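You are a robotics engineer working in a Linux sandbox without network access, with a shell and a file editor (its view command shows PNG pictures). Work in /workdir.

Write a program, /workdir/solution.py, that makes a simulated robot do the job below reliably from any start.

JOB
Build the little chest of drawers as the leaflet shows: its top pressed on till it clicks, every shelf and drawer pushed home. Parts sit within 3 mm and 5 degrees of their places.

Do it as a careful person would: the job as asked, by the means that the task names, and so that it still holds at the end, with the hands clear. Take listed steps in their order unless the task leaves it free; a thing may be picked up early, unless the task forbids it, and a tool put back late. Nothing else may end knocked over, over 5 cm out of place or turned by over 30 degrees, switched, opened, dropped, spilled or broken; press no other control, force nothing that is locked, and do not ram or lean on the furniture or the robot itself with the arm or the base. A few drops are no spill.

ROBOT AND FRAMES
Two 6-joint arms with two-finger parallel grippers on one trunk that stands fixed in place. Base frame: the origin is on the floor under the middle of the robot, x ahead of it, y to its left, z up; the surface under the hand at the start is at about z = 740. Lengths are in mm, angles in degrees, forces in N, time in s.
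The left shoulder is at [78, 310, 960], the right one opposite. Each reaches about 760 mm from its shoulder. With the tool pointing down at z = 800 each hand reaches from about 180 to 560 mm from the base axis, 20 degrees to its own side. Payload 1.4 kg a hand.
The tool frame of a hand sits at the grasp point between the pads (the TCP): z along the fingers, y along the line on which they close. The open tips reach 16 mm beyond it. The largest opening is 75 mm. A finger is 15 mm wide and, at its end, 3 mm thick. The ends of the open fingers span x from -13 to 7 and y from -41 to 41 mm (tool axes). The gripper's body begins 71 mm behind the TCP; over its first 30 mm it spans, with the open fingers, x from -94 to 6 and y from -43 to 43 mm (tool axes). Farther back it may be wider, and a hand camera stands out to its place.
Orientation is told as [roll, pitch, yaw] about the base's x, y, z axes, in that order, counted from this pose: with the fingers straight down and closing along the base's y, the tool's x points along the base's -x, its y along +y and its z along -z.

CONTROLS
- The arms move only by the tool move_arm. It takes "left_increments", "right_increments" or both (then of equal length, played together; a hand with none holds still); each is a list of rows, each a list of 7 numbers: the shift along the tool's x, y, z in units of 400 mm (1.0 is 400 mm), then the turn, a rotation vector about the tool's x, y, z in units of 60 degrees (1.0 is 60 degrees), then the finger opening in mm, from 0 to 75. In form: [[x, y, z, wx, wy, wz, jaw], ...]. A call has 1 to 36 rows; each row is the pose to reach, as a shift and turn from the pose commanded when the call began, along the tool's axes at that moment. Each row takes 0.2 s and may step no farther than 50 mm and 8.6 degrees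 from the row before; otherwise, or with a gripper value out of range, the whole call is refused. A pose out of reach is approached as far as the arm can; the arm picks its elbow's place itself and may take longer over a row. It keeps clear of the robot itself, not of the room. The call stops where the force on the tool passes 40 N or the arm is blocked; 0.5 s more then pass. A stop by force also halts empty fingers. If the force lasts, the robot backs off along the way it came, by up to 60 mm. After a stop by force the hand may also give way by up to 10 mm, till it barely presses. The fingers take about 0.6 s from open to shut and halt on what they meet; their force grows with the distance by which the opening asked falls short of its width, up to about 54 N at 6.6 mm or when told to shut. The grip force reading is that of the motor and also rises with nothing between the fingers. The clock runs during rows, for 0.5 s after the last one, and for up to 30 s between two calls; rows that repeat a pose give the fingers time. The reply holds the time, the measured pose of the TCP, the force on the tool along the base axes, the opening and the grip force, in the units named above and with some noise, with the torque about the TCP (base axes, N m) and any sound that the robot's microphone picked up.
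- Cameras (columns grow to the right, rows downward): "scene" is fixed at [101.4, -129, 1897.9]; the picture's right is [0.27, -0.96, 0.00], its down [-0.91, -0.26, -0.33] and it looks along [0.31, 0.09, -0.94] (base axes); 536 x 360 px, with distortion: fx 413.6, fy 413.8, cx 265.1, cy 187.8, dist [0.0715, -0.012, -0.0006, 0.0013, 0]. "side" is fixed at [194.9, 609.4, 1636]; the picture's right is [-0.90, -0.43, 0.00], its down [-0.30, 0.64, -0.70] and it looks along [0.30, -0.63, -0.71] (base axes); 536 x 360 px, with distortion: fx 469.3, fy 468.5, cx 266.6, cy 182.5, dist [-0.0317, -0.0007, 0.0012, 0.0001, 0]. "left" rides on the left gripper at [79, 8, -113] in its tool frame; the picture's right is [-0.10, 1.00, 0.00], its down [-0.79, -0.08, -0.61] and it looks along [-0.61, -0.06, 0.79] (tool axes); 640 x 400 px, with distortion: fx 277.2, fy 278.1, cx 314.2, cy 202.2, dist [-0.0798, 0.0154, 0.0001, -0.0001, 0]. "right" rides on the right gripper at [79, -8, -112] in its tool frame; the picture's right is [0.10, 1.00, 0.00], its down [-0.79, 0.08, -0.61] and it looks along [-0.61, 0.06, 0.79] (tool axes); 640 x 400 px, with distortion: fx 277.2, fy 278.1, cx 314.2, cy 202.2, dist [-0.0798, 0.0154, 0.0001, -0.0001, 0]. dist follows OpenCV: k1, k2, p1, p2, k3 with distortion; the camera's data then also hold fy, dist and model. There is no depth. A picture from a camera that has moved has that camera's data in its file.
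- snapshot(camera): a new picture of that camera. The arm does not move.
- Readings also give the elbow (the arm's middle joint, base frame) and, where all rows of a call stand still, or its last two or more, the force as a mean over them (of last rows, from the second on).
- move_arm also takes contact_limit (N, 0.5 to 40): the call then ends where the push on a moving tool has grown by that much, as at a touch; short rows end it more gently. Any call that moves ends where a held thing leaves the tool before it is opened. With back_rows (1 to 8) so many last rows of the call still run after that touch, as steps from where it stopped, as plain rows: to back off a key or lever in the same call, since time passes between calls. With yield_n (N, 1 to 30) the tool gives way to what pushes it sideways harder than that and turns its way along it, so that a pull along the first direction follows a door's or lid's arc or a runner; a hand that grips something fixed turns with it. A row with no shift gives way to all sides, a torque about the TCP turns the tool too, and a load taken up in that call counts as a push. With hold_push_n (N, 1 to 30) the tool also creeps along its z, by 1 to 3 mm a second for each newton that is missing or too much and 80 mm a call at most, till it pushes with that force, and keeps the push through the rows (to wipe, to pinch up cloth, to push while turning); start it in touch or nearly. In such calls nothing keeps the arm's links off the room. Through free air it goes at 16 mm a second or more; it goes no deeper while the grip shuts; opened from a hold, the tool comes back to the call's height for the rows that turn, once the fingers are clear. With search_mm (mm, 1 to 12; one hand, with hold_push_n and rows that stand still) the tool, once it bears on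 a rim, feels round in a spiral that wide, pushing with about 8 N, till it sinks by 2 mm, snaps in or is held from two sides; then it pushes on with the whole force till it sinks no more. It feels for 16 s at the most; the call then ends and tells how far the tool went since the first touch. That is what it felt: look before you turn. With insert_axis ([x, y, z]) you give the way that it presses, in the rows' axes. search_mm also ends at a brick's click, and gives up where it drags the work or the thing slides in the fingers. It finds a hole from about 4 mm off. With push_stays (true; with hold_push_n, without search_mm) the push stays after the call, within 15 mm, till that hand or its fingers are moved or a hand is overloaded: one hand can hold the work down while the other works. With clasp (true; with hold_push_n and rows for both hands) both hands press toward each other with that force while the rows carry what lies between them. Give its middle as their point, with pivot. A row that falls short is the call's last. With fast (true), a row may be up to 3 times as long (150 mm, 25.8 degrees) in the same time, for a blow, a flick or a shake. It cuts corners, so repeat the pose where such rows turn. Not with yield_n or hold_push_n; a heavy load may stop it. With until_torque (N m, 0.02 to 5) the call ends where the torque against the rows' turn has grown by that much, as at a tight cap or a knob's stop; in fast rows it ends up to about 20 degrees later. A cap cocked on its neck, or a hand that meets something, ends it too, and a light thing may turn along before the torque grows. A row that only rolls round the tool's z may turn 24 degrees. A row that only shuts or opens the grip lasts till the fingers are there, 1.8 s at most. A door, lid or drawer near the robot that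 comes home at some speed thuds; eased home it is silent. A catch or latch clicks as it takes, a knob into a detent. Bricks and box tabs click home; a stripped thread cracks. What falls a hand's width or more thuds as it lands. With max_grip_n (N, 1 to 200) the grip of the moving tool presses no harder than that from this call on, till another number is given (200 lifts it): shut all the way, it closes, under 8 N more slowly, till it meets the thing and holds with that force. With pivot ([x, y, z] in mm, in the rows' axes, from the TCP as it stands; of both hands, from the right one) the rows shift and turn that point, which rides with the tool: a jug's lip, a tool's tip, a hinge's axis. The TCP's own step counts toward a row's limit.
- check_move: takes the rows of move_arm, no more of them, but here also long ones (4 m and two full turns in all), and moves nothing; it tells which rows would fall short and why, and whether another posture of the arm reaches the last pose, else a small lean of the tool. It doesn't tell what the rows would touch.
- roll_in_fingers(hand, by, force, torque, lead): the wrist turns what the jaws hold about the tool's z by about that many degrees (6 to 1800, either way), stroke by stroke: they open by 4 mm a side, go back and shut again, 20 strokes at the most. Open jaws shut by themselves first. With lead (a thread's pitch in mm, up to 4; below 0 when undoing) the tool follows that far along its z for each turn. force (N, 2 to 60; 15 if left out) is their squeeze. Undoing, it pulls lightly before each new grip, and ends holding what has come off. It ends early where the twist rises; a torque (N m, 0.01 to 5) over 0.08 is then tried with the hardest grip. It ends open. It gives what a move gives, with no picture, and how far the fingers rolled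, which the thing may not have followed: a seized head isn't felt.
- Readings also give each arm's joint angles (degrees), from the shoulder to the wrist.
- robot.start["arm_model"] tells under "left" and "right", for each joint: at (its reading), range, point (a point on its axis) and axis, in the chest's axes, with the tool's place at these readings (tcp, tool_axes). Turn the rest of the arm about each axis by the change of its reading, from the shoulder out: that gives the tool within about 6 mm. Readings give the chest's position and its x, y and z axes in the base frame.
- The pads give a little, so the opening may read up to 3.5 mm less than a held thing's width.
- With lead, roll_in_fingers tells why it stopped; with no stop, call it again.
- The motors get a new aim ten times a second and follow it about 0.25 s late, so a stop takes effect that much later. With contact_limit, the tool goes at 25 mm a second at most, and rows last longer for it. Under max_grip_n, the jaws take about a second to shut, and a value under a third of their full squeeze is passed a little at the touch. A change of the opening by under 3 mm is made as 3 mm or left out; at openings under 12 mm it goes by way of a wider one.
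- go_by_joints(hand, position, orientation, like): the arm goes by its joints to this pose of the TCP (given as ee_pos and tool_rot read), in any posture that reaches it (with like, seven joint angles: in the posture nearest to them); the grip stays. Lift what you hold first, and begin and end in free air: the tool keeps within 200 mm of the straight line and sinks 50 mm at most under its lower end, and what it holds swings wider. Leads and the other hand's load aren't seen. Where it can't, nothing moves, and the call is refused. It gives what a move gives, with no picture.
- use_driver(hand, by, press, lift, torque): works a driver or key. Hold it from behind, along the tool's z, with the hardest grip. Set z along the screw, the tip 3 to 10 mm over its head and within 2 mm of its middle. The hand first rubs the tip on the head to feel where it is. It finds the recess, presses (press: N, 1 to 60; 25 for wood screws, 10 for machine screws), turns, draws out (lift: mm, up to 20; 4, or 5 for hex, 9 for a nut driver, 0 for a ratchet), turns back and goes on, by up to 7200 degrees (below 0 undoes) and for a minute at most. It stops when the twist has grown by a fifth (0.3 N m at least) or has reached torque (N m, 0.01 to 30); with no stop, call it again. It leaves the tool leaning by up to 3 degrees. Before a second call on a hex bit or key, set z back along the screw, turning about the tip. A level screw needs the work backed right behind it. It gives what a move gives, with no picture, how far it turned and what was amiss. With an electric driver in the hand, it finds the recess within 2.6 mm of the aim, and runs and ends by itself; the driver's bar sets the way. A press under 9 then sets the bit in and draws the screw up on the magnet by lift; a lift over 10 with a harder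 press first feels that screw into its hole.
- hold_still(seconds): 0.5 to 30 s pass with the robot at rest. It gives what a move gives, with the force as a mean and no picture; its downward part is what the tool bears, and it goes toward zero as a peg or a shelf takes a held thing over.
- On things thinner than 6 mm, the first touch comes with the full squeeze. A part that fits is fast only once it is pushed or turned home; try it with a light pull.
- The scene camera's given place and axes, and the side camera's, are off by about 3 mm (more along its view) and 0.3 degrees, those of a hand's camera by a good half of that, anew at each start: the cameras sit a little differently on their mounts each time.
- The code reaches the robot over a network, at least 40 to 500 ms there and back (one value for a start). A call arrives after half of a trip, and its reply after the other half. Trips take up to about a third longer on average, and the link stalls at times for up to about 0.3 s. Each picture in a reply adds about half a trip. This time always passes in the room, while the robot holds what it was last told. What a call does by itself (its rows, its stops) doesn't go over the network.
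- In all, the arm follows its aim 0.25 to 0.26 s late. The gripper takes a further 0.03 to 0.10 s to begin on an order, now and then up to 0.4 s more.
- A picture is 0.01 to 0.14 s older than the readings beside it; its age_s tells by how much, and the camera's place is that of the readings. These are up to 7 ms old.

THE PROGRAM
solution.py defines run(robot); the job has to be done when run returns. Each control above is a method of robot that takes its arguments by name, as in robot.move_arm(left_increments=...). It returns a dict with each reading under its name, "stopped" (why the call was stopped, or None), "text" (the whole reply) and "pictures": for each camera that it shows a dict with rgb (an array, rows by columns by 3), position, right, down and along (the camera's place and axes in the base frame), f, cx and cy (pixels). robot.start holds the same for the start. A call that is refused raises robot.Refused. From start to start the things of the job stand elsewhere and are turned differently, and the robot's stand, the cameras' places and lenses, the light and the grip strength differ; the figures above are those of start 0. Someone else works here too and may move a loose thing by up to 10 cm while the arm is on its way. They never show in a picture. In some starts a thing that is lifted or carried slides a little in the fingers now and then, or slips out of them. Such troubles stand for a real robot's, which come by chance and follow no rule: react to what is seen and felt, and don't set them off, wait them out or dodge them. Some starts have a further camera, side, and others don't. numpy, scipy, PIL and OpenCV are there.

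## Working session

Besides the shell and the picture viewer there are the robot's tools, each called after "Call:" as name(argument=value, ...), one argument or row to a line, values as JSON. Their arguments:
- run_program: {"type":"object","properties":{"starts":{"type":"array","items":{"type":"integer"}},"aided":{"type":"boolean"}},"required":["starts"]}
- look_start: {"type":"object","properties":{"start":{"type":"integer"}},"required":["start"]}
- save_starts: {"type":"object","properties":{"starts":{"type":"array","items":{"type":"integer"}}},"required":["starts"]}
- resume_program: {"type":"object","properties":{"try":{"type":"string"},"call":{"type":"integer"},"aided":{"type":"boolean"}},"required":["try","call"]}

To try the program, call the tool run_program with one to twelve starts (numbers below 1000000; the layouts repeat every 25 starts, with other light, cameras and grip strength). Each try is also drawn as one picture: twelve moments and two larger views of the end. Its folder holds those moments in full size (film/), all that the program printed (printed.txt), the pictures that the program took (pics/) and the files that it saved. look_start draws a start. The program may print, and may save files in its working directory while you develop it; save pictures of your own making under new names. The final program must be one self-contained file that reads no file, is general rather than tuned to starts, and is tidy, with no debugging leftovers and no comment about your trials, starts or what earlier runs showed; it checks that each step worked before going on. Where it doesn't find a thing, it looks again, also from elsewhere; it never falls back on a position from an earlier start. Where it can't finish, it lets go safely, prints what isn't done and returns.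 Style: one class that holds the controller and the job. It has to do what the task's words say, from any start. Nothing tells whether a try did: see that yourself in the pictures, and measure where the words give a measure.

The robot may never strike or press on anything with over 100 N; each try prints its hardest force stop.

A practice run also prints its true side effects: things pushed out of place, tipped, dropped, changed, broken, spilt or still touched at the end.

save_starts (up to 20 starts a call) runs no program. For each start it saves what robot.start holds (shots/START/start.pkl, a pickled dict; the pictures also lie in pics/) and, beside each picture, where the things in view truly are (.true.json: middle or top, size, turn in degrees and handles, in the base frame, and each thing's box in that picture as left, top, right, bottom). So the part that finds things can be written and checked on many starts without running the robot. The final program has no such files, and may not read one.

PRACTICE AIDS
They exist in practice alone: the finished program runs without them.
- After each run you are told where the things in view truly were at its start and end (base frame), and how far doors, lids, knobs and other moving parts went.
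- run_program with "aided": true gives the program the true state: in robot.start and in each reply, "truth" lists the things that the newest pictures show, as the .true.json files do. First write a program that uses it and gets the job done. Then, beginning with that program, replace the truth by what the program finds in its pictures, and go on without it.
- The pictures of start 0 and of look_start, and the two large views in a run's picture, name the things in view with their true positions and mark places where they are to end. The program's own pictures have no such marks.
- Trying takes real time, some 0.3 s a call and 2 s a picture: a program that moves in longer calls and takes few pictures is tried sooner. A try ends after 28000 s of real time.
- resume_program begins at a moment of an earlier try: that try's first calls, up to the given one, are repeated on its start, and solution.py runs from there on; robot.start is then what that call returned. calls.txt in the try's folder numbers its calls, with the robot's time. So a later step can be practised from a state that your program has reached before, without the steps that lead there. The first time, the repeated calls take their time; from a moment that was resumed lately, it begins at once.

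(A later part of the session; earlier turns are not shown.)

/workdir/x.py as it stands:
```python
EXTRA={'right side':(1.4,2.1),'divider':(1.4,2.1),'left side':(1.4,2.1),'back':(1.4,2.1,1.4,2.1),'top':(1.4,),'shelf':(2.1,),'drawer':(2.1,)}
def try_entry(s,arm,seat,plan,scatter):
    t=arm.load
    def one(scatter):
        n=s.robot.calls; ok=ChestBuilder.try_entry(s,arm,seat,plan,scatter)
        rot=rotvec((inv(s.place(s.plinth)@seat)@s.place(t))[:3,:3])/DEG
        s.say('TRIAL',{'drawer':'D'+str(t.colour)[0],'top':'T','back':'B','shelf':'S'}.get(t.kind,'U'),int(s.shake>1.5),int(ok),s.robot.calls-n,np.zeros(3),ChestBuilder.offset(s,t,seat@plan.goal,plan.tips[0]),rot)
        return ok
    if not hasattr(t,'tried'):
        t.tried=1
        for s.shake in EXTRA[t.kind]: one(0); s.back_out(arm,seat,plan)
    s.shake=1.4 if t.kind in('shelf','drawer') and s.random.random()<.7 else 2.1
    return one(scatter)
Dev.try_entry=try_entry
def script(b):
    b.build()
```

```bash
cd /workdir && ls -la s/ && wc -l s/*.py dev.py x.py && cat build.sh
```

```text
total 104
drwxr-xr-x 2 agent agent  4096 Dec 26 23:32 .
drwxr-xr-x 9 agent agent  4096 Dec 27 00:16 ..
-rw-r--r-- 1 agent agent 16820 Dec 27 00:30 a_geometry.py
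-rw-r--r-- 1 agent agent  5592 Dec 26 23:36 b_pictures.py
-rw-r--r-- 1 agent agent 13989 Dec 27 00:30 c_arms.py
-rw-r--r-- 1 agent agent 18678 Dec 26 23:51 d_seeing.py
-rw-r--r-- 1 agent agent  5577 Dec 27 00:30 e_paths.py
-rw-r--r-- 1 agent agent 10027 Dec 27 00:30 f_hands.py
-rw-r--r-- 1 agent agent  9409 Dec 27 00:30 g_job.py
  346 s/a_geometry.py
  104 s/b_pictures.py
  265 s/c_arms.py
  346 s/d_seeing.py
  102 s/e_paths.py
  182 s/f_hands.py
  187 s/g_job.py
  107 dev.py
   16 x.py
 1655 total
#!/bin/bash
# build.sh [dev files...]: core.py = the program; solution.py = core + dev files
cd /workdir; cat s/[a-z]_*.py > core.py; cat core.py "$@" > solution.py
```

```bash
cd /workdir && cat s/a_geometry.py
```

```text
"""Builds the little chest of drawers with two arms, guided by the cameras on the hands.

One Kalman filter holds the pose of every part and the errors of both arms. Each picture updates
it by fitting the edges of the parts' models. Lengths are in mm. A part's frame has x toward the
back of the chest, y to the left and z up. A twist is (shift, rotation vector).
"""
from itertools import product
from types import SimpleNamespace

import cv2
import numpy as np
from scipy.ndimage import gaussian_filter1d
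from scipy.spatial import ConvexHull
from scipy.spatial.transform import Rotation

DEG = np.pi / 180
HANDS = ("left", "right")


# ---------------------------------------------------------------- poses

def pose(turn=np.eye(3), place=(0, 0, 0)):
    result = np.eye(4)
    result[:3, :3], result[:3, 3] = turn, place
    return result


def at(x=0, y=0, z=0, yaw=0, pitch=0, roll=0):
    return pose(Rotation.from_euler("xyz", [roll, pitch, yaw], degrees=True).as_matrix(), (x, y, z))


def tool_at(x, y, z, yaw=0, lean=0, roll=0):
    """Tool pose with the fingers down, then leaning forward by lean."""
    return at(x, y, z, yaw, -lean, roll) @ np.diag([-1., 1, -1, 1])


def about(point, x=0, y=0, z=0, **angles):
    """A turn about a point, and a shift."""
    return at(*np.add(point, (x, y, z)), **angles) @ at(*np.negative(point))


def inv(frame):
    return pose(frame[:3, :3].T, -frame[:3, :3].T @ frame[:3, 3])


def apply(frame, points):
    return np.asarray(points, float) @ frame[:3, :3].T + frame[:3, 3]


def twisted(twist):
    return pose(cv2.Rodrigues(np.asarray(twist[3:], float))[0], twist[:3])


def rotvec(turn):
    return Rotation.from_matrix(turn).as_rotvec()


def skew(v):
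    return np.array([[0, -v[2], v[1]], [v[2], 0, -v[0]], [-v[1], v[0], 0]])


def adjoint(frame):
    turn = frame[:3, :3]
    return np.block([[turn, skew(frame[:3, 3]) @ turn], [np.zeros((3, 3)), turn]])


def unit(v):
    return v / np.maximum(np.linalg.norm(v, axis=-1, keepdims=True), 1e-9)


def wrap(angle):
    return (angle + 180) % 360 - 180


def heading(frame):
    return np.arctan2(frame[1, 0], frame[0, 0]) / DEG


def apart(a, b):
    """Distance in mm and angle in degrees between two poses."""
    return np.linalg.norm(a[:3, 3] - b[:3, 3]), np.linalg.norm(rotvec(a[:3, :3].T @ b[:3, :3])) / DEG


def between(a, b, share):
    turn = rotvec(a[:3, :3].T @ b[:3, :3])
    return pose(a[:3, :3] @ cv2.Rodrigues(turn * share)[0], a[:3, 3] + share * (b[:3, 3] - a[:3, 3]))


def root(covariance):
    values, vectors = np.linalg.eigh(covariance)
    return vectors * np.sqrt(np.maximum(values, 0))


# ---------------------------------------------------------------- shapes

def box(x0, x1, y0, y1, z0, z1):
    return np.array(list(product((x0, x1), (y0, y1), (z0, z1))), float)


def make_shape(pieces, plain=()):
    """A union of convex pieces. The plain pieces hide things but give no edges to fit."""
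    planes, lines = [], []
    for number, corners in enumerate([*pieces, *plain]):
        faces = np.unique(ConvexHull(corners).equations.round(6), axis=0)
        planes.append(faces)
        touch = np.abs(corners @ faces[:, :3].T + faces[:, 3]) < 1e-3
        if number < len(pieces):
            lines += [(corners[i], corners[j]) for i in range(len(corners)) for j in range(i)
                      if (touch[i] & touch[j]).sum() >= 2]
    most = max(map(len, planes))
    corners = np.vstack([*pieces, *plain])
    shape = SimpleNamespace(low=corners.min(0), high=corners.max(0), corners=corners,
                            planes=np.array([np.vstack([f] + [f[:1]] * (most - len(f))) for f in planes]))
    shape.edges = outer_edges(shape, lines)
    return shape


def outside(shape, points):
    """How far points lie outside a shape (a lower bound); below zero inside it."""
    normals = shape.planes[..., :3].reshape(-1, 3)
    depth = (points @ normals.T).reshape(points.shape[:-1] + shape.planes.shape[:2]) + shape.planes[..., 3]
    return depth.max(-1).min(-1)


def outer_edges(shape, lines):
    """Of the pieces' edges, the stretches that are creases of the whole shape."""
    angles = (np.arange(24) + .37) * np.pi / 12
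    found = {}
    for a, b in lines:
        along = unit(b - a)
        along = along * np.sign(along[np.argmax(np.abs(along))])
        foot = a - (a @ along) * along
        across = unit(np.cross(along, np.eye(3)[np.argmin(np.abs(along))]))
        ring = .2 * (np.outer(np.cos(angles), across) + np.outer(np.sin(angles), np.cross(along, across)))
        cuts = np.unique(np.clip(shape.corners @ along, *sorted((a @ along, b @ along))).round(3))
        filled = (outside(shape, foot + ((cuts[1:] + cuts[:-1]) / 2)[:, None, None] * along + ring) < 0).sum(1)
        spans = found.setdefault(tuple(np.r_[along, foot].round(2)), (along, foot, []))[2]
        spans += [(s, e) for s, e, count in zip(cuts, cuts[1:], filled) if count % 12]
    edges = []
    for along, foot, spans in found.values():
        joined = []
        for start, end in sorted(spans):
            if joined and start < joined[-1][1] + .01:
                joined[-1][1] = max(end, joined[-1][1])
            else:
                joined.append([start, end])
        edges += [(foot + s * along, foot + e * along) for s, e in joined if e - s > 2.4]
    return np.array(edges).reshape(-1, 2, 3)


def first_hit(shape, origin, rays, grow):
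    """Where each ray origin + t * ray enters the shape; infinite where it misses."""
    result = np.full(len(rays), np.inf)
    with np.errstate(divide="ignore", invalid="ignore"):
        t0, t1 = (shape.low - grow - origin) / rays, (shape.high + grow - origin) / rays
        near = np.flatnonzero(np.minimum(t0, t1).max(1) < np.maximum(t0, t1).min(1))
        if len(near):
            normals = shape.planes[..., :3]
            slope = (rays[near] @ normals.reshape(-1, 3).T).reshape(len(near), *normals.shape[:2])
            t = -(normals @ origin + shape.planes[..., 3] - grow) / slope
            enter, leave = np.where(slope < 0, t, -np.inf).max(2), np.where(slope >= 0, t, np.inf).min(2)
            result[near] = np.where((enter < leave) & (leave > 0), enter, np.inf).min(1)
    return result


# ---------------------------------------------------------------- the kit

PITCH = 66.          # from the divider's middle to a side's
PLINTH_HEIGHT = 24.
PANEL_HEIGHT = 130.6  # between the shoulders
GROOVES = (39.2, 84.7)
GROOVE_WIDTH, GROOVE_DEPTH = 7.2, 3.8
BACK_GROOVE = (58., 65.2)
BOARD_TOP = 749.
RACK_HEIGHT, RAIL_HEIGHT = 22., 9.


def mortised(half_x, z0, z1):
    ys = [-84, *[y + side * 6.4 for y in (-PITCH, 0, PITCH) for side in (-1, 1)], 84]
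    webs = [box(-32.5, 32.5, y0, y1, z0, z1) for y0, y1 in zip(ys[::2], ys[1::2])]
    return [box(-half_x, -32.5, -84, 84, z0, z1), box(32.5, half_x, -84, 84, z0, z1), *webs]


def panel(left, right):
    """An upright, its origin at the lower shoulder; left and right tell which faces have grooves."""
    thick = (-5.75, 5.75)  # as the rounded edges look
    thin = (thick[0] + GROOVE_DEPTH * right, thick[1] - GROOVE_DEPTH * left)
    zs = [0, *[z + w for z in GROOVES for w in (0, GROOVE_WIDTH)], PANEL_HEIGHT]
    pieces = [box(-57.8, BACK_GROOVE[0], *(thin if i % 2 else thick), zs[i], zs[i + 1]) for i in range(5)]
    if left != right:
        pieces += [box(*BACK_GROOVE, *thin, 0, PANEL_HEIGHT), box(BACK_GROOVE[1], 69.8, *thick, 0, PANEL_HEIGHT)]
    top = PANEL_HEIGHT + 12.8
    return pieces + [np.vstack([box(-32, 32, *thick, -17, 0), box(-30, 30, -4, 4, -20, -20)[::2]]),
                     np.vstack([box(-32, 32, *thick, PANEL_HEIGHT, top - 6.5), box(-29, 29, -3, 3, top, top)[::2]])]


def peg(x0, x1, radius, z):
    return np.array([(x, radius * np.cos(a), z + radius * np.sin(a))
                     for x in (x0, x1) for a in np.arange(8) * np.pi / 4])


SHAPES = {
    "board": make_shape([box(-170, 170, -440, 440, -9, 0), box(12.3, 160, 271.5, 436.5, 0, RACK_HEIGHT),
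                         *[box(x - 5, x + 5, 105, 436.5, 0, RAIL_HEIGHT) for x in (-125, -55)]]),
    "plinth": make_shape([*mortised(74, 3, PLINTH_HEIGHT), box(-74, 74, -84, 84, 0, 3)]),
    "top": make_shape([*mortised(70, 0, 12), box(-7.8, 7.8, -47, 47, 31.5, 43.4),
                       *[box(-7, 7, y - 5, y + 5, 12, 31.5) for y in (-36, 36)]]),
    "left side": make_shape(panel(False, True)),
    "divider": make_shape(panel(True, True)),
    "right side": make_shape(panel(True, False)),
    "back": make_shape([box(-3, 3, -63.5, 63.5, 0, 130)]),
    "shelf": make_shape([box(-58, 58, -30, 30, 0, 6)]),
    "drawer": make_shape([box(-57.3, 57.3, -26, 26, 0, 4), *[box(-57.3, 57.3, *y, 4, 38) for y in ((-26, -22.5), (22.5, 26))],
                          box(-57.3, -50.3, -22.5, 22.5, 4, 38), box(53.2, 57.3, -22.5, 22.5, 4, 38)],
                         [peg(-65, -57, 4, 19), peg(-73, -65, 8, 19)]),
}
DRAWER_BOX = make_shape([], [box(-57, 57, -26, 26, 0, 38)])
RACK_SLOTS = {"right side": at(85, 290, RACK_HEIGHT), "divider": at(85, 334, RACK_HEIGHT),
              "left side": at(85, 378, RACK_HEIGHT), "back": at(85, 417, 6, 90)}
WEIGHTS = {"plinth": 3.5, "top": 1.9, "left side": 1.4, "right side": 1.4, "divider": 1.25, "back": .65, "shelf": .25,
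           "drawer": .45}
HANDLE_SPOTS = {"plinth": box(-4, 4, -33, 33, PLINTH_HEIGHT, PLINTH_HEIGHT), "top": box(-3, 3, -33, 33, 43.4, 43.4)}
FACE_HEIGHT = {"board": 0, "plinth": PLINTH_HEIGHT, "top": 12, "shelf": 6, "drawer": 38}

# Places over the board (x, y, z, yaw, lean, roll) from which each hand looks at it.
TOURS = {
    "left": [(-150, 280, 250, -5, 10, 0), (-130, 390, 200, -45, 30, 0), (-80, 270, 250, -80, 15, 12),
             (-130, 240, 140, -40, 45, 15), (-160, 170, 160, 30, 20, -12), (-30, 170, 230, -20, 35, -10),
             (-120, 150, 150, -65, 25, -10)],
    "right": [(-140, -100, 250, 10, 10, 0), (-130, -300, 190, 45, 25, 0), (-40, -280, 200, -45, 5, 10),
              (-30, -220, 170, 0, 12, -10), (-140, 0, 160, -45, 12, 0), (-110, 60, 170, 15, 35, 12),
              (-20, -30, 230, 70, 30, -12)],
}


def grips(opening, width, tools):
    """Tool poses in a part's frame, the better ones first, with the jaws' opening and the width that they shut on."""
    return [SimpleNamespace(tool=tool, opening=opening, width=width) for tool in tools]


TOP_GRIPS = grips(40, 16, [tool_at(0, 0, 39, yaw, lean) for lean in (15, 25, 35, 45, 0) for yaw in (90, -90)])
PLINTH_GRIPS = grips(60, 53, [tool_at(0, y, PLINTH_HEIGHT + 3, yaw, lean)
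                              for lean in (10, 0, 20) for y in (-33, 33) for yaw in (0, 180)])
UPRIGHT_GRIPS = grips(34, 12, [tool_at(-46, 0, 70, 0, lean) for lean in (50, 45, 55)])
BACK_GRIPS = grips(30, 6, [tool_at(0, 52, 65, -90, lean) for lean in (55, 50, 60)])
BACK_SECOND_GRIPS = grips(40, 6, [tool_at(0, -35, 122, 90, lean) for lean in (55, 50, 60)])
FRONT_GRIPS = {"shelf": grips(74, 60, [tool_at(-54, 0, 11, 0, lean) for lean in (32, 26, 20)]),
               "drawer": grips(72, 52, [tool_at(-47, 0, 28, 0, lean) for lean in (42, 35, 28)])}
MOVING_GRIPS = {
    "shelf": grips(74, 60, [tool_at(x, 0, 14, yaw, lean) for lean in (5, 20) for x in (-10, 0) for yaw in (0, 180)]),
    "drawer": [*grips(72, 52, [at(yaw=yaw) @ tool_at(x, 0, 31, 0, lean)
                               for x in (0, -30, 30) for lean in (10, 25, 40, -5) for yaw in (0, 180)]),
               *grips(28, 3.5, [tool_at(x, y, 35, yaw, lean)
                                for x in (0, -25, 25) for y in (-24.2, 24.2) for lean in (10, 25) for yaw in (0, 180)]),
               *grips(30, 4, [tool_at(55.2, 0, 36, yaw, lean) for lean in (10, 25, 40) for yaw in (90, -90)])],
}
# Places on the board where a part may be laid to be gripped anew.
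STAGES = {"shelf": [at(36, v, RACK_HEIGHT) for v in (312, 356, 398)],
          "drawer": [at(u, v, RAIL_HEIGHT, yaw) for u, yaw in ((-90, -35), (-80, -45), (-90, 35), (-90, 145), (-90, 215))
                     for v in range(165, 380, 40)]}
WORK_POSES = {
    "left": [*[tool_at(-46, y, z, 0, 50) for y in (-66, 66) for z in (94, 134)],
             *[tool_at(x, y, z, 0, 55) for x in (-72, -170) for y in (-33, 33) for z in (45, 136)],
             *[tool_at(x, y, z, 0, 35) for x in (-105, -190) for y in (-33, 33) for z in (52, 144)]],
    "right": [tool_at(61, -35, 287, 90, 55), tool_at(0, 0, 217, 90, 45)],
}


def entry(way, tips, goal, within, fits, sway, stops):
    """How a part goes into its seat, all in the seat's frame.

    The stops are poses with the rows to each; the first tip is lined up at the first stop to within so many mm.
    The part is in once all tips lie where the goal puts them, but for the mm of fits.
    """
    return SimpleNamespace(way=np.array(way, float), tips=tips, goal=goal, within=within, fits=fits, sway=sway, stops=stops)


def back_stop(x, y, z, roll):
    return about((0, 63.5, 0), x, y, z, roll=roll)


def shelf_stop(x, y, yaw):
    return about((58, 30, 3), x, y, yaw=yaw)


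def drawer_entry(before, at_edge, after, pitch):
    """The heights lay the drawer against the plinth, the shelf under it or the top."""
    stops = [(-137, -4, before, 1, 1), (-122, -4, before, 1, 5), (-120, -4, at_edge, 1, 4), (-112, -4, at_edge, 1, 6),
             (-111, 3, after, 1, 8), (-105, 2.5, after, .4, 8), (-92, 0, 0, 0, 6)]
    return entry((1, 0, 0), [(57, 0, 0)], at(-92), (4, 1.5, 1.5), (10, 2.5, 2.5), (0, 1, 1),
                 [(about((57, 26, 0), x, y, z, yaw=-8 * tilt, pitch=pitch * tilt), rows) for x, y, z, tilt, rows in stops])


# The arms are too soft to hit a slot blindly. So one corner leads, is laid against a wall, and the rest follows.
UPRIGHT_ENTRY = entry((0, 0, -1), [(0, 0, -20)], at(z=6), (2, 1.5, 3), (2.5, 2.5, 8.5), (1.5, 2, 0),
                      [(at(-1.5, 0, 24), 1), (at(-1.5, 0, 20), 3), (at(-4, -.5, 13), 14), (at(-5, -1, 6), 7)])
TOP_ENTRY = entry((0, 0, -1), [(0, 0, 0)], at(), (1.5, 1.5, 3), (2.5, 2.5, 7), (1.5, 1.5, 0),
                  [(at(z=18), 1), (at(z=13), 3), (at(0, -2, 6), 14), (at(0, -3, -3), 5)])
BACK_ENTRY = entry((0, 0, -1), [(0, 63, 0), (0, -63, 0)], at(z=105), (1.2, 2, 3), (1.8, 4, 12), (2.5, 0, 0),
                   [(back_stop(2.5, -9, 135, -10), 1), (back_stop(2.5, -9, 115, -10), 8), (back_stop(-1.5, -9, 115, -10), 4),
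                    (back_stop(-1, -1.5, 115, -10), 12), (back_stop(-.5, 2, 113, -5), 8), (at(0, 1.5, 111), 6),
                    (at(0, -1.5, 109), 10), (at(z=105), 6)])
SHELF_ENTRY = entry((1, 0, 0), [(58, 0, 3)], at(-95), (3, 1.5, 1.5), (10, 2.5, 2.5), (0, 0, 2.5),
                    [(shelf_stop(-122, -8, -10), 1), (shelf_stop(-110, -8, -10), 5), (shelf_stop(-110, 3, -10), 14),
                     (shelf_stop(-107, 3, -5), 6), (at(-102, 1.5), 8), (at(-95), 4)])
DRAWER_ENTRIES = {"blue": drawer_entry(4, -2, -2, 2), "yellow": drawer_entry(3.5, 3.5, -2.5, -8),
                  "red": drawer_entry(-3, 3.5, 2, -4)}
DRAWER_FLOORS = {"blue": 0, "yellow": GROOVES[0] + 6, "red": GROOVES[1] + 6}
PUSHERS = {"shelf": tool_at(-75.7, 0, 3, 0, 55), "drawer": tool_at(-75, 0, 22, 0, 55)}  # fingertips on the front

# The hand in its tool frame; a finger's y counts from its pad.
EYE, GAZE = np.array([79, 0, -113]), np.array([-.31, 0, .95])  # the camera and its freest line of sight
FINGER = make_shape([], [np.array([[8, 0, 15], [-8, 0, 16], [-52, 0, -46], [-92, 0, -68], [12, 0, -75], [8, 3.5, 15],
                                   [-8, 3.5, 16], [7, 14.5, -29], [7, 24, -52], [7, 25, -70], [-60, 25, -70.]])])
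PALM = make_shape([], [box(-94, 10, -46, 46, -125, -66), box(-80, -8, -36, 36, -215, -125),
                       box(-10, 92, -20, 20, -130, -100)])
HAND_BODY = make_shape([], [box(-94, 10, -46, 46, -125, -66), box(-80, -8, -36, 36, -215, -125)])


def finger_frames(gap):
    return [at(y=gap / 2), at(y=-gap / 2) @ np.diag([1., -1, 1, 1])]


def skin(shape, spacing):
    """Points spread over the edges and faces of a shape's pieces."""
    a, b = np.triu_indices(len(shape.corners), 1)
    share = np.linspace(0, 1, 25)[:, None, None]
    points = (shape.corners[a] * share + shape.corners[b] * (1 - share)).reshape(-1, 3)
    points = np.vstack([shape.corners, points[np.abs(outside(shape, points)) < .01]])
    _, first = np.unique((points / spacing).round(), axis=0, return_index=True)
    return np.unique(np.vstack([shape.corners, points[first]]), axis=0)


FINGER_SKIN, PALM_SKIN = skin(FINGER, 9), skin(PALM, 22)
SKINS = {kind: skin(shape, 25) for kind, shape in SHAPES.items()}


def backed_off(thing, tool, way):
    """A tool pose drawn back from a grip: upward from a thing that lies, along the fingers from one that stands."""
    return at(z=way) @ tool if thing.kind in FACE_HEIGHT else tool @ at(z=-way)


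def hand_points(gap):
    return np.vstack([apply(frame, FINGER_SKIN) for frame in finger_frames(gap)] + [PALM_SKIN])
```

```bash
cd /workdir && cat s/b_pictures.py s/c_arms.py
```

```text
# ---------------------------------------------------------------- pictures

def camera_pose(picture):
    u, _, vt = np.linalg.svd(np.c_[picture["right"], picture["down"], picture["along"]])
    return pose(u @ vt, picture["position"])


def make_view(name, picture):
    rgb = np.asarray(picture["rgb"], np.float32) / 255
    grey = rgb.mean(2)
    return SimpleNamespace(
        name=name, rgb=rgb, size=np.array(rgb.shape[1::-1]), given=camera_pose(picture),
        channels=np.dstack([grey, .7 * (rgb[..., 0] - rgb[..., 2]), 1.5 * (rgb[..., 1] - grey)]),
        focal=np.array([picture["f"], picture.get("fy", picture["f"])]),
        centre=np.array([picture["cx"], picture["cy"]]), dist=np.array(picture.get("dist", np.zeros(5)), float))


def pixels(view, points):
    """Pixel positions of points in the camera's frame."""
    flat = points[..., :2] / np.maximum(points[..., 2:], 1)
    x, y = flat[..., :1], flat[..., 1:]
    r2 = np.minimum(x * x + y * y, 3)
    k1, k2, p1, p2, k3 = view.dist
    skewed = np.concatenate([2 * p1 * x * y + p2 * (r2 + 2 * x * x), p1 * (r2 + 2 * y * y) + 2 * p2 * x * y], -1)
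    return (flat * (1 + r2 * (k1 + r2 * (k2 + r2 * k3))) + skewed) * view.focal + view.centre


def in_picture(view, points):
    uv = pixels(view, points)
    ahead = (points[..., 2] > 20) & (np.linalg.norm(points[..., :2], axis=-1) < 1.7 * points[..., 2])
    return ahead & (uv > 3).all(-1) & (uv < view.size - 4).all(-1)


def sample(image, uv):
    return cv2.remap(image, uv.astype(np.float32), None, cv2.INTER_LINEAR, borderMode=cv2.BORDER_REPLICATE)


def edge_profiles(view, ends, reach):
    """Contrast across stretches of edge, in half pixels up to reach on either side of them."""
    normal = unit(ends[:, 1] - ends[:, 0]) @ [[0, 1], [-1, 0]]
    offsets = np.arange(-2 * reach - 4, 2 * reach + 5) / 2
    spots = ends[:, :1] + np.linspace(0, 1, 5)[:, None] * (ends[:, 1:] - ends[:, :1])
    grid = spots[:, :, None] + offsets[:, None] * normal[:, None, None]
    values = sample(view.channels, grid.reshape(len(ends), -1, 2)).reshape(len(ends), 5, -1, 3).mean(1)
    slope = np.linalg.norm(gaussian_filter1d(values, 1.4, axis=1, order=1), axis=2) * 2
    return (slope / (gaussian_filter1d(values[..., 0], 12, axis=1) + .15))[:, 4:-4]


def nearest_peaks(contrast, reach):
    """Offset and trust of the best edge near the middle of each profile."""
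    inner = contrast[:, 1:-1]
    offsets = np.arange(inner.shape[1]) / 2 - reach + .5
    peaks = np.where((inner > contrast[:, :-2]) & (inner >= contrast[:, 2:]), inner, 0)
    best = (peaks * np.exp(-.5 * (offsets / (.6 * reach)) ** 2)).argmax(1)
    rows = np.arange(len(best))
    before, height, after = (contrast[rows, best + k] for k in range(3))
    fine = np.clip(.25 * (before - after) / np.minimum(before - 2 * height + after, -1e-6), -.5, .5)
    return offsets[best] + fine, peaks[rows, best] ** 2 / (height ** 2 + .05 ** 2)


def best_shift(contrast, effect, spread, blur, random):
    """Cross-entropy search for the shift whose effect lays most stretches on edges."""
    score = contrast / (contrast + .1)
    score = gaussian_filter1d(score, 2 * blur, axis=1) - gaussian_filter1d(score, 8 * blur + 4, axis=1)
    middle, rows = score.shape[1] // 2, np.arange(len(score))
    mean, covariance = np.zeros(effect.shape[1]), np.eye(effect.shape[1]) * spread ** 2
    for count in (1500, 500, 400, 300, 300, 200):
        shifts = mean + random.standard_normal((count, len(mean))) @ root(covariance).T
        shifts[0] = mean
        index = np.clip((2 * shifts @ effect.T + middle + .5).astype(int), 0, 2 * middle)
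        elite = shifts[np.argsort(.1 * (shifts ** 2).sum(1) - score[rows, index].sum(1))[:25]]
        mean, covariance = elite.mean(0), 1.2 * np.atleast_2d(np.cov(elite.T)) + .03 * covariance
    return mean


def colour_match(rgb, colour):
    """From -1 to 1: how well pixels show the named colour."""
    red, green, blue = np.moveaxis(rgb + .015, -1, 0)
    warm, yellow = (red - green) / (red + green), (green - blue) / (green + blue)
    margin = {"blue": -(warm + yellow) / 2 - .07, "yellow": np.minimum(yellow - .24, .3 - warm), "red": warm - .29,
              "brown": np.minimum(warm - .06, np.minimum(.33 - warm, .3 - yellow)),
              "knob": np.minimum(np.minimum((green - .22) / 2, yellow - .02), np.minimum(.12 - warm, .28 - yellow)),
              "wood": np.minimum((green - .42) / 2, np.minimum(.16 - warm, .26 - yellow))}[colour]
    return np.clip(margin / .05, -1, 1)


def face_template(kind, yaw, step):
    """Edge directions and area of a part's upper face, as seen from above."""
    shape, height = SHAPES[kind], FACE_HEIGHT[kind]
    turn = at(yaw=yaw)
    half = (np.abs(apply(turn, shape.corners)).max(0)[:2] / step + 2).astype(int)
    template = np.zeros((*(2 * half + 1), 3), np.float32)
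    for a, b in apply(turn, shape.edges[(np.abs(shape.edges[..., 2] - height) < .1).all(1)]):
        spots = np.linspace(a, b, int(np.linalg.norm(b - a) / step) + 2)[:, :2]
        across = 2 * np.arctan2(b[0] - a[0], a[1] - b[1])
        np.add.at(template, tuple((spots / step + half).round().astype(int).T), (np.cos(across), np.sin(across), 0))
    template /= np.linalg.norm(template, axis=2).sum()
    grid = np.stack(np.meshgrid(*[np.arange(-h, h + 1) * step for h in half], [0], indexing="ij"), -1)[:, :, 0]
    corners = shape.corners[shape.corners[:, 2] == height]
    beyond = (np.abs(apply(inv(turn), grid)) - corners.max(0))[..., :2].max(-1)
    template[..., 2] = (beyond < 0) / (beyond < 0).sum() * .5
    return template, half


# ---------------------------------------------------------------- kinematics

JOINTS = [0, 1, 3, 4, 5, 6]  # the readings that belong to real joints
BASE, OFFSET, SAG, LASH, SLACK, MOUNT = (slice(a, b) for a, b in
                                         ((0, 5), (5, 11), (11, 17), (17, 23), (23, 29), (29, 35)))
SLACK_SPREAD = np.array([.12, .08, .08, .1, .1, .1]) * DEG
ERROR_SPREAD = np.r_[7, 7, 4, np.array([1, 1, 1, 1.5, 1.5, 2, 2, 2, 0, .05, .1, .4, .8, 0, .2, .04, .04, .04, .1, .1]) * DEG,
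                     SLACK_SPREAD, 1.8, 1.8, 1.8, np.full(3, .2 * DEG)]
STIFFNESS = np.array([80, 80, 80, 10, 10, 10]) * 1000.  # N mm per radian
FRICTION = np.array([.28, .8, .75, .6, .5, .38]) * DEG  # how far each joint trails its command
TREMORS = FRICTION * list(product([1], *[(1, -1)] * 5))  # swings that free all joints


def forward(arm, joints):
    """Tool pose, and a point and the direction of each joint's axis. Takes stacks of joint angles too."""
    angles = (joints - arm.zero)[..., None, None]
    steps = np.eye(4) + np.sin(angles) * arm.screws + (1 - np.cos(angles)) * (arm.screws @ arm.screws)
    frames = [steps[..., 0, :, :]]
    for i in range(1, 6):
        frames.append(frames[-1] @ steps[..., i, :, :])
    lines = np.stack(frames, -3) @ arm.lines
    return frames[-1] @ arm.rest, lines[..., :3, 0], lines[..., :3, 1]


def inverse(arm, goals, seed, rounds=12):
    """Joint angles for a stack of tool poses, and by how many mm each is missed."""
    joints = np.array(np.broadcast_to(seed, (len(goals), 6)))
    for _ in range(rounds):
        tools, points, axes = forward(arm, joints)
        turn = rotvec(goals[:, :3, :3] @ tools[:, :3, :3].transpose(0, 2, 1))
        error = np.c_[goals[:, :3, 3] - tools[:, :3, 3], 200 * turn]
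        miss = np.linalg.norm(error, axis=1)
        if miss.max() < .01:
            break
        effect = np.concatenate([np.cross(axes, tools[:, None, :3, 3] - points), 200 * axes], -1)
        step = np.linalg.solve(effect @ effect.transpose(0, 2, 1) + 30 * np.eye(6), effect @ error[..., None])[..., 0]
        step *= np.minimum(1, .5 / (np.abs(step).max(1, keepdims=True) + 1e-9))
        joints = np.clip(joints + step, *arm.limits)
    return joints, miss


def load_middle(arm):
    return apply(arm.load.local, (arm.load.shape.low + arm.load.shape.high) / 2)


def gravity_torques(arm, joints):
    """Roughly the torque in N m that the arm's weight puts on each joint."""
    tool, points, axes = forward(arm, joints)
    weights = ((points[2], 8, 2), (points[3], 7, 3), (points[4], 4, 4), (apply(tool, (-44, 0, -110)), 9, 6))
    if arm.load:
        weights += ((apply(tool, load_middle(arm)), WEIGHTS[arm.load.kind], 6),)
    return sum((np.cross(place - points, (0, 0, -newtons / 1000)) * axes).sum(1) * (np.arange(6) < carriers)
               for place, newtons, carriers in weights)


def bend(arm, joints, force, point):
    """By how much the soft joints must be led ahead for a point of the tool to exert a force."""
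    tool, points, axes = forward(arm, joints)
    return np.cross(axes, apply(tool, point) - points) @ force / STIFFNESS


def base_error(arm):
    shoulder = pose(place=arm.lines[0, :3, 0])
    return shoulder @ twisted(np.r_[arm.errors[BASE], 0]) @ inv(shoulder)


def joint_errors(arm, joints):
    errors = arm.errors
    return errors[OFFSET] + errors[SAG] * gravity_torques(arm, joints) + errors[LASH] * arm.backlash + errors[SLACK]


def body_gap(arm, joints):
    """For each row of joint angles, how far the hand's camera stays off the robot's stand and the arm's shoulder."""
    eye = (forward(arm, joints)[0] @ pose(place=EYE))[:, :3, 3]
    return np.minimum(np.maximum(eye[:, 0] - 185, eye[:, 2] - 895),
                      np.maximum(np.linalg.norm(eye[:, :2] - arm.lines[0, :2, 0], axis=1) - 105, eye[:, 2] - 1060))


def read_pose(reply, hand):
    roll, pitch, yaw = reply[hand + "_tool_rot"]
    return tool_at(*reply[hand + "_ee_pos"], yaw, -pitch, roll)


class ChestBuilder:
    """The controller and the job."""

    def __init__(self, robot):
        self.robot = robot
        self.random = np.random.default_rng(0)
        self.covariance = np.zeros((0, 0))
        self.heard = ""
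        self.shake = 1.8
        self.left, self.right = self.arms = [self.make_arm(hand) for hand in HANDS]
        self.scene = SimpleNamespace(parent=None, local=camera_pose(robot.start["pictures"]["scene"]),
                                     block=self.add_state([3, 3, 5, *[.3 * DEG] * 3]))
        self.things = []
        self.board = self.add_thing("board", "brown")
        self.plinth, self.top = self.add_thing("plinth"), self.add_thing("top")
        self.uprights = [self.add_thing(kind) for kind in ("right side", "divider", "left side")]
        self.back = self.add_thing("back", None)
        self.shelves = [self.add_thing("shelf") for _ in range(4)]
        self.drawers = [self.add_thing("drawer", colour) for colour in ("blue", "yellow", "red") for _ in range(2)]

    # ------------------------------------------------------------ arms

    def make_arm(self, hand):
        start = self.robot.start
        model = start["arm_model"][hand]
        chest = np.array(start["chest position"]).round()
        points, axes = np.array(model["point"])[JOINTS] + chest, unit(np.array(model["axis"])[JOINTS])
        screws = np.zeros((6, 4, 4))
        screws[:, :3, :3], screws[:, :3, 3] = [skew(axis) for axis in axes], np.cross(points, axes)
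        u, _, vt = np.linalg.svd(np.array(model["tool_axes"]).T)
        zero, tool = np.array(model["at"])[JOINTS] * DEG, read_pose(start, hand)
        return SimpleNamespace(
            hand=hand, side=1 if hand == "left" else -1, zero=zero, screws=screws,
            lines=np.stack([np.c_[points, np.ones(6)], np.c_[axes, np.zeros(6)]], -1),
            rest=pose(u @ vt, model["tcp"] + chest), limits=np.array(model["range"])[JOINTS].T * DEG,
            mount=inv(tool) @ camera_pose(start["pictures"][hand]), joints=zero.copy(), command=zero.copy(),
            commanded=tool, in_step=False, lead=np.zeros(6), bias=np.zeros(6), backlash=np.zeros(6), tremor=TREMORS[12],
            errors=np.zeros(len(ERROR_SPREAD)), block=self.add_state(ERROR_SPREAD),
            haven=None, jaw=75., opening=75., gap=start[hand + "_finger_gap"], force=np.zeros(3), load=None)

    def tool(self, arm, joints=None):
        """The true pose of the tool, as well as it is known."""
        joints = arm.joints if joints is None else joints
        return base_error(arm) @ forward(arm, joints + joint_errors(arm, joints))[0]

    def solve(self, arm, goals):
        """The joint readings at which the tool truly takes these poses, and the misses."""
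        goals = inv(base_error(arm)) @ np.array(goals)
        outward = goals[:, :2, 3] - arm.lines[0, :2, 0]
        seeds = np.tile(np.array([0, 10, 100, 40, 90, 0]) * DEG, (len(goals), 1))
        seeds[:, 0] = -np.arctan2(outward[:, 1], outward[:, 0])
        joints, miss = inverse(arm, goals, seeds, 25)
        return joints - joint_errors(arm, joints[len(joints) // 2]), miss

    def reach_margin(self, arm, goals):
        """Degrees by which each pose stays off the joints' limits, a straight elbow and the robot's body."""
        joints, miss = self.solve(arm, goals)
        margins = np.minimum(joints - arm.limits[0], arm.limits[1] - joints) / DEG
        margins[:, 2] = np.minimum(margins[:, 2], (joints[:, 2] / DEG - 26) / 2)
        return np.where(miss < 1, np.minimum(margins.min(1), body_gap(arm, joints) / 2), -10 - miss)

    def sense(self, arm, reading):
        """Takes in a tool pose as read. The more the arm has moved, the less is known of its slack."""
        joints = inverse(arm, reading[None], arm.joints)[0][0]
        step = joints - arm.joints
        arm.joints, arm.backlash = joints, np.clip(arm.backlash + step / (.18 * DEG), -1, 1)
        travel = np.abs(step).max() / DEG
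        keep = np.exp(-travel / 25)
        slack = np.arange(arm.block.start, arm.block.stop)[SLACK]
        arm.errors[SLACK] *= keep
        self.covariance[slack] *= keep
        self.covariance[:, slack] *= keep
        self.covariance[slack, slack] += (1 - keep ** 2 + .08 * np.clip(travel - .1, 0, 1)) * SLACK_SPREAD ** 2

    def take(self, arm, reply):
        self.sense(arm, read_pose(reply, arm.hand))
        arm.gap, arm.force = reply[arm.hand + "_finger_gap"], np.array(reply[arm.hand + "_ft_force"])

    def send(self, arm, commands):
        """Plays joint commands as rows of tool poses."""
        poses, last = [], arm.commanded
        for goal in forward(arm, np.array(commands))[0]:
            distance, angle = apart(last, goal)
            count = int(max(distance / 46, angle / 7.5)) + 1
            poses += [between(last, goal, k / count) for k in range(1, count + 1)]
            last = goal
        for first in range(0, len(poses), 36):
            steps = [inv(arm.commanded) @ goal for goal in poses[first:first + 36]]
            rows = [np.r_[s[:3, 3] / 400, rotvec(s[:3, :3]) / DEG / 60, arm.jaw].tolist() for s in steps]
            reply = self.robot.move_arm(**{arm.hand + "_increments": rows})
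            arm.commanded = poses[first:first + 36][-1]
            self.take(arm, reply)
            self.heard += "".join(line for line in reply["text"].splitlines() if line.startswith("heard"))
            halted = reply["stopped"] or "out of reach" in reply["text"]
            if halted:
                arm.command, arm.commanded, arm.in_step = arm.joints.copy(), forward(arm, arm.joints)[0], False
            if arm.load and (arm.gap < 1.2 or "left the tool" in str(reply["stopped"])):
                self.lose(arm)
            if halted:
                raise RuntimeError(f"the {arm.hand} arm was stopped")
        arm.command = np.array(commands[-1])

    def lose(self, arm):
        thing, arm.load = arm.load, None
        self.put(thing, None, self.place(thing), 0, 0)
        thing.known = False
        raise RuntimeError(f"the {thing.kind} slipped out of the fingers")

    def get_in_step(self, arm):
        """Rows are relative, so after a stop the commanded pose is set anew. Needs free air."""
        goal = forward(arm, arm.joints)[0]
        angles = Rotation.from_matrix(goal[:3, :3] @ np.diag([-1, 1, -1])).as_euler("xyz", degrees=True)
        command = arm.joints.copy()
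        try:
            reply = self.robot.go_by_joints(hand=arm.hand, position=goal[:3, 3].tolist(), orientation=angles.tolist(),
                                            like=np.insert(command / DEG, 2, 0).tolist())
        except self.robot.Refused:
            return
        arm.command, arm.commanded, arm.in_step = command, goal, not reply["stopped"]
        self.take(arm, reply)

    def follow(self, arm, path, tremor=None, push=None):
        """Leads the joints along a path, ahead of what friction and the load hold back.

        A tremor (a size for each row) keeps the joints from sticking. A push (a force for each row)
        is exerted at the TCP.
        """
        last, commands = arm.joints, []
        for row, joints in enumerate(path):
            if tremor is None:
                arm.lead = np.clip(arm.lead + 8 * (joints - last), -FRICTION, FRICTION)
            else:
                arm.lead = arm.tremor * tremor[row] * (-1) ** (len(path) - row)
            commands.append(joints + arm.bias + arm.lead)
            if arm.load:
                commands[-1] += bend(arm, joints, (0, 0, WEIGHTS[arm.load.kind]), load_middle(arm))
            if push is not None:
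                commands[-1] += bend(arm, joints, push[row], (0, 0, 0))
            last = joints
        self.send(arm, commands)
        if tremor is not None and max(tremor) > 0:
            arm.backlash = np.zeros(6)

    def tune_tremor(self, arm, point, way=np.zeros(3)):
        """Picks the tremor that moves a point of the tool least, or mainly along a way."""
        tool, points, axes = forward(arm, arm.joints)
        swings = TREMORS @ np.cross(axes, apply(tool, point) - points)
        arm.tremor = TREMORS[np.linalg.norm(swings - .7 * np.outer(swings @ way, way), axis=1).argmin()]

    def joint_path(self, arm, tools):
        joints, miss = inverse(arm, inv(base_error(arm)) @ np.array(tools), arm.joints, 25)
        if miss[-1] > 8:
            raise RuntimeError(f"a pose is out of the {arm.hand} arm's reach")
        return [q - joint_errors(arm, q) for q in joints]

    def move(self, arm, *goals, step=35):
        """Moves the tool in straight lines through true poses, easing in and out."""
        corners = [self.tool(arm), *goals]
        lengths = [max(distance / step, angle / 6) + 1e-6 for distance, angle in map(apart, corners, corners[1:])]
        tools = []
        for start, end, length in zip(corners, goals, lengths):
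            count = int(1.25 * length) + 1
            shares = np.arange(1, count + 1) / count
            tools += [between(start, end, s - np.sin(2 * np.pi * s) / (8 * np.pi)) for s in shares]
        self.follow(arm, self.joint_path(arm, tools + tools[-1:]))

    def settle(self, arm, goal, within=1.5, point=(0, 0, 0), tries=3):
        """In free air, goes to a pose with a fading tremor till a point of the tool is within so many mm of its aim."""
        for _ in range(tries):
            start = self.tool(arm)
            count = int(max(apart(start, goal)) / 8) + 1
            path = self.joint_path(arm, [between(start, goal, min(k / count, 1)) for k in range(1, count + 11)])
            self.follow(arm, path, np.r_[np.full(count, 1.5), np.linspace(2.1, .7, 9), 0])
            arm.bias += .6 * np.clip(path[-1] - arm.joints, -DEG, DEG)
            tool = self.tool(arm)
            if np.hypot(np.linalg.norm(apply(tool, point) - apply(goal, point)), apart(tool, goal)[1]) < within:
                break

    def set_jaw(self, arm, jaw, rows=4):
        arm.jaw = float(jaw)
        self.send(arm, [arm.command] * rows)
```

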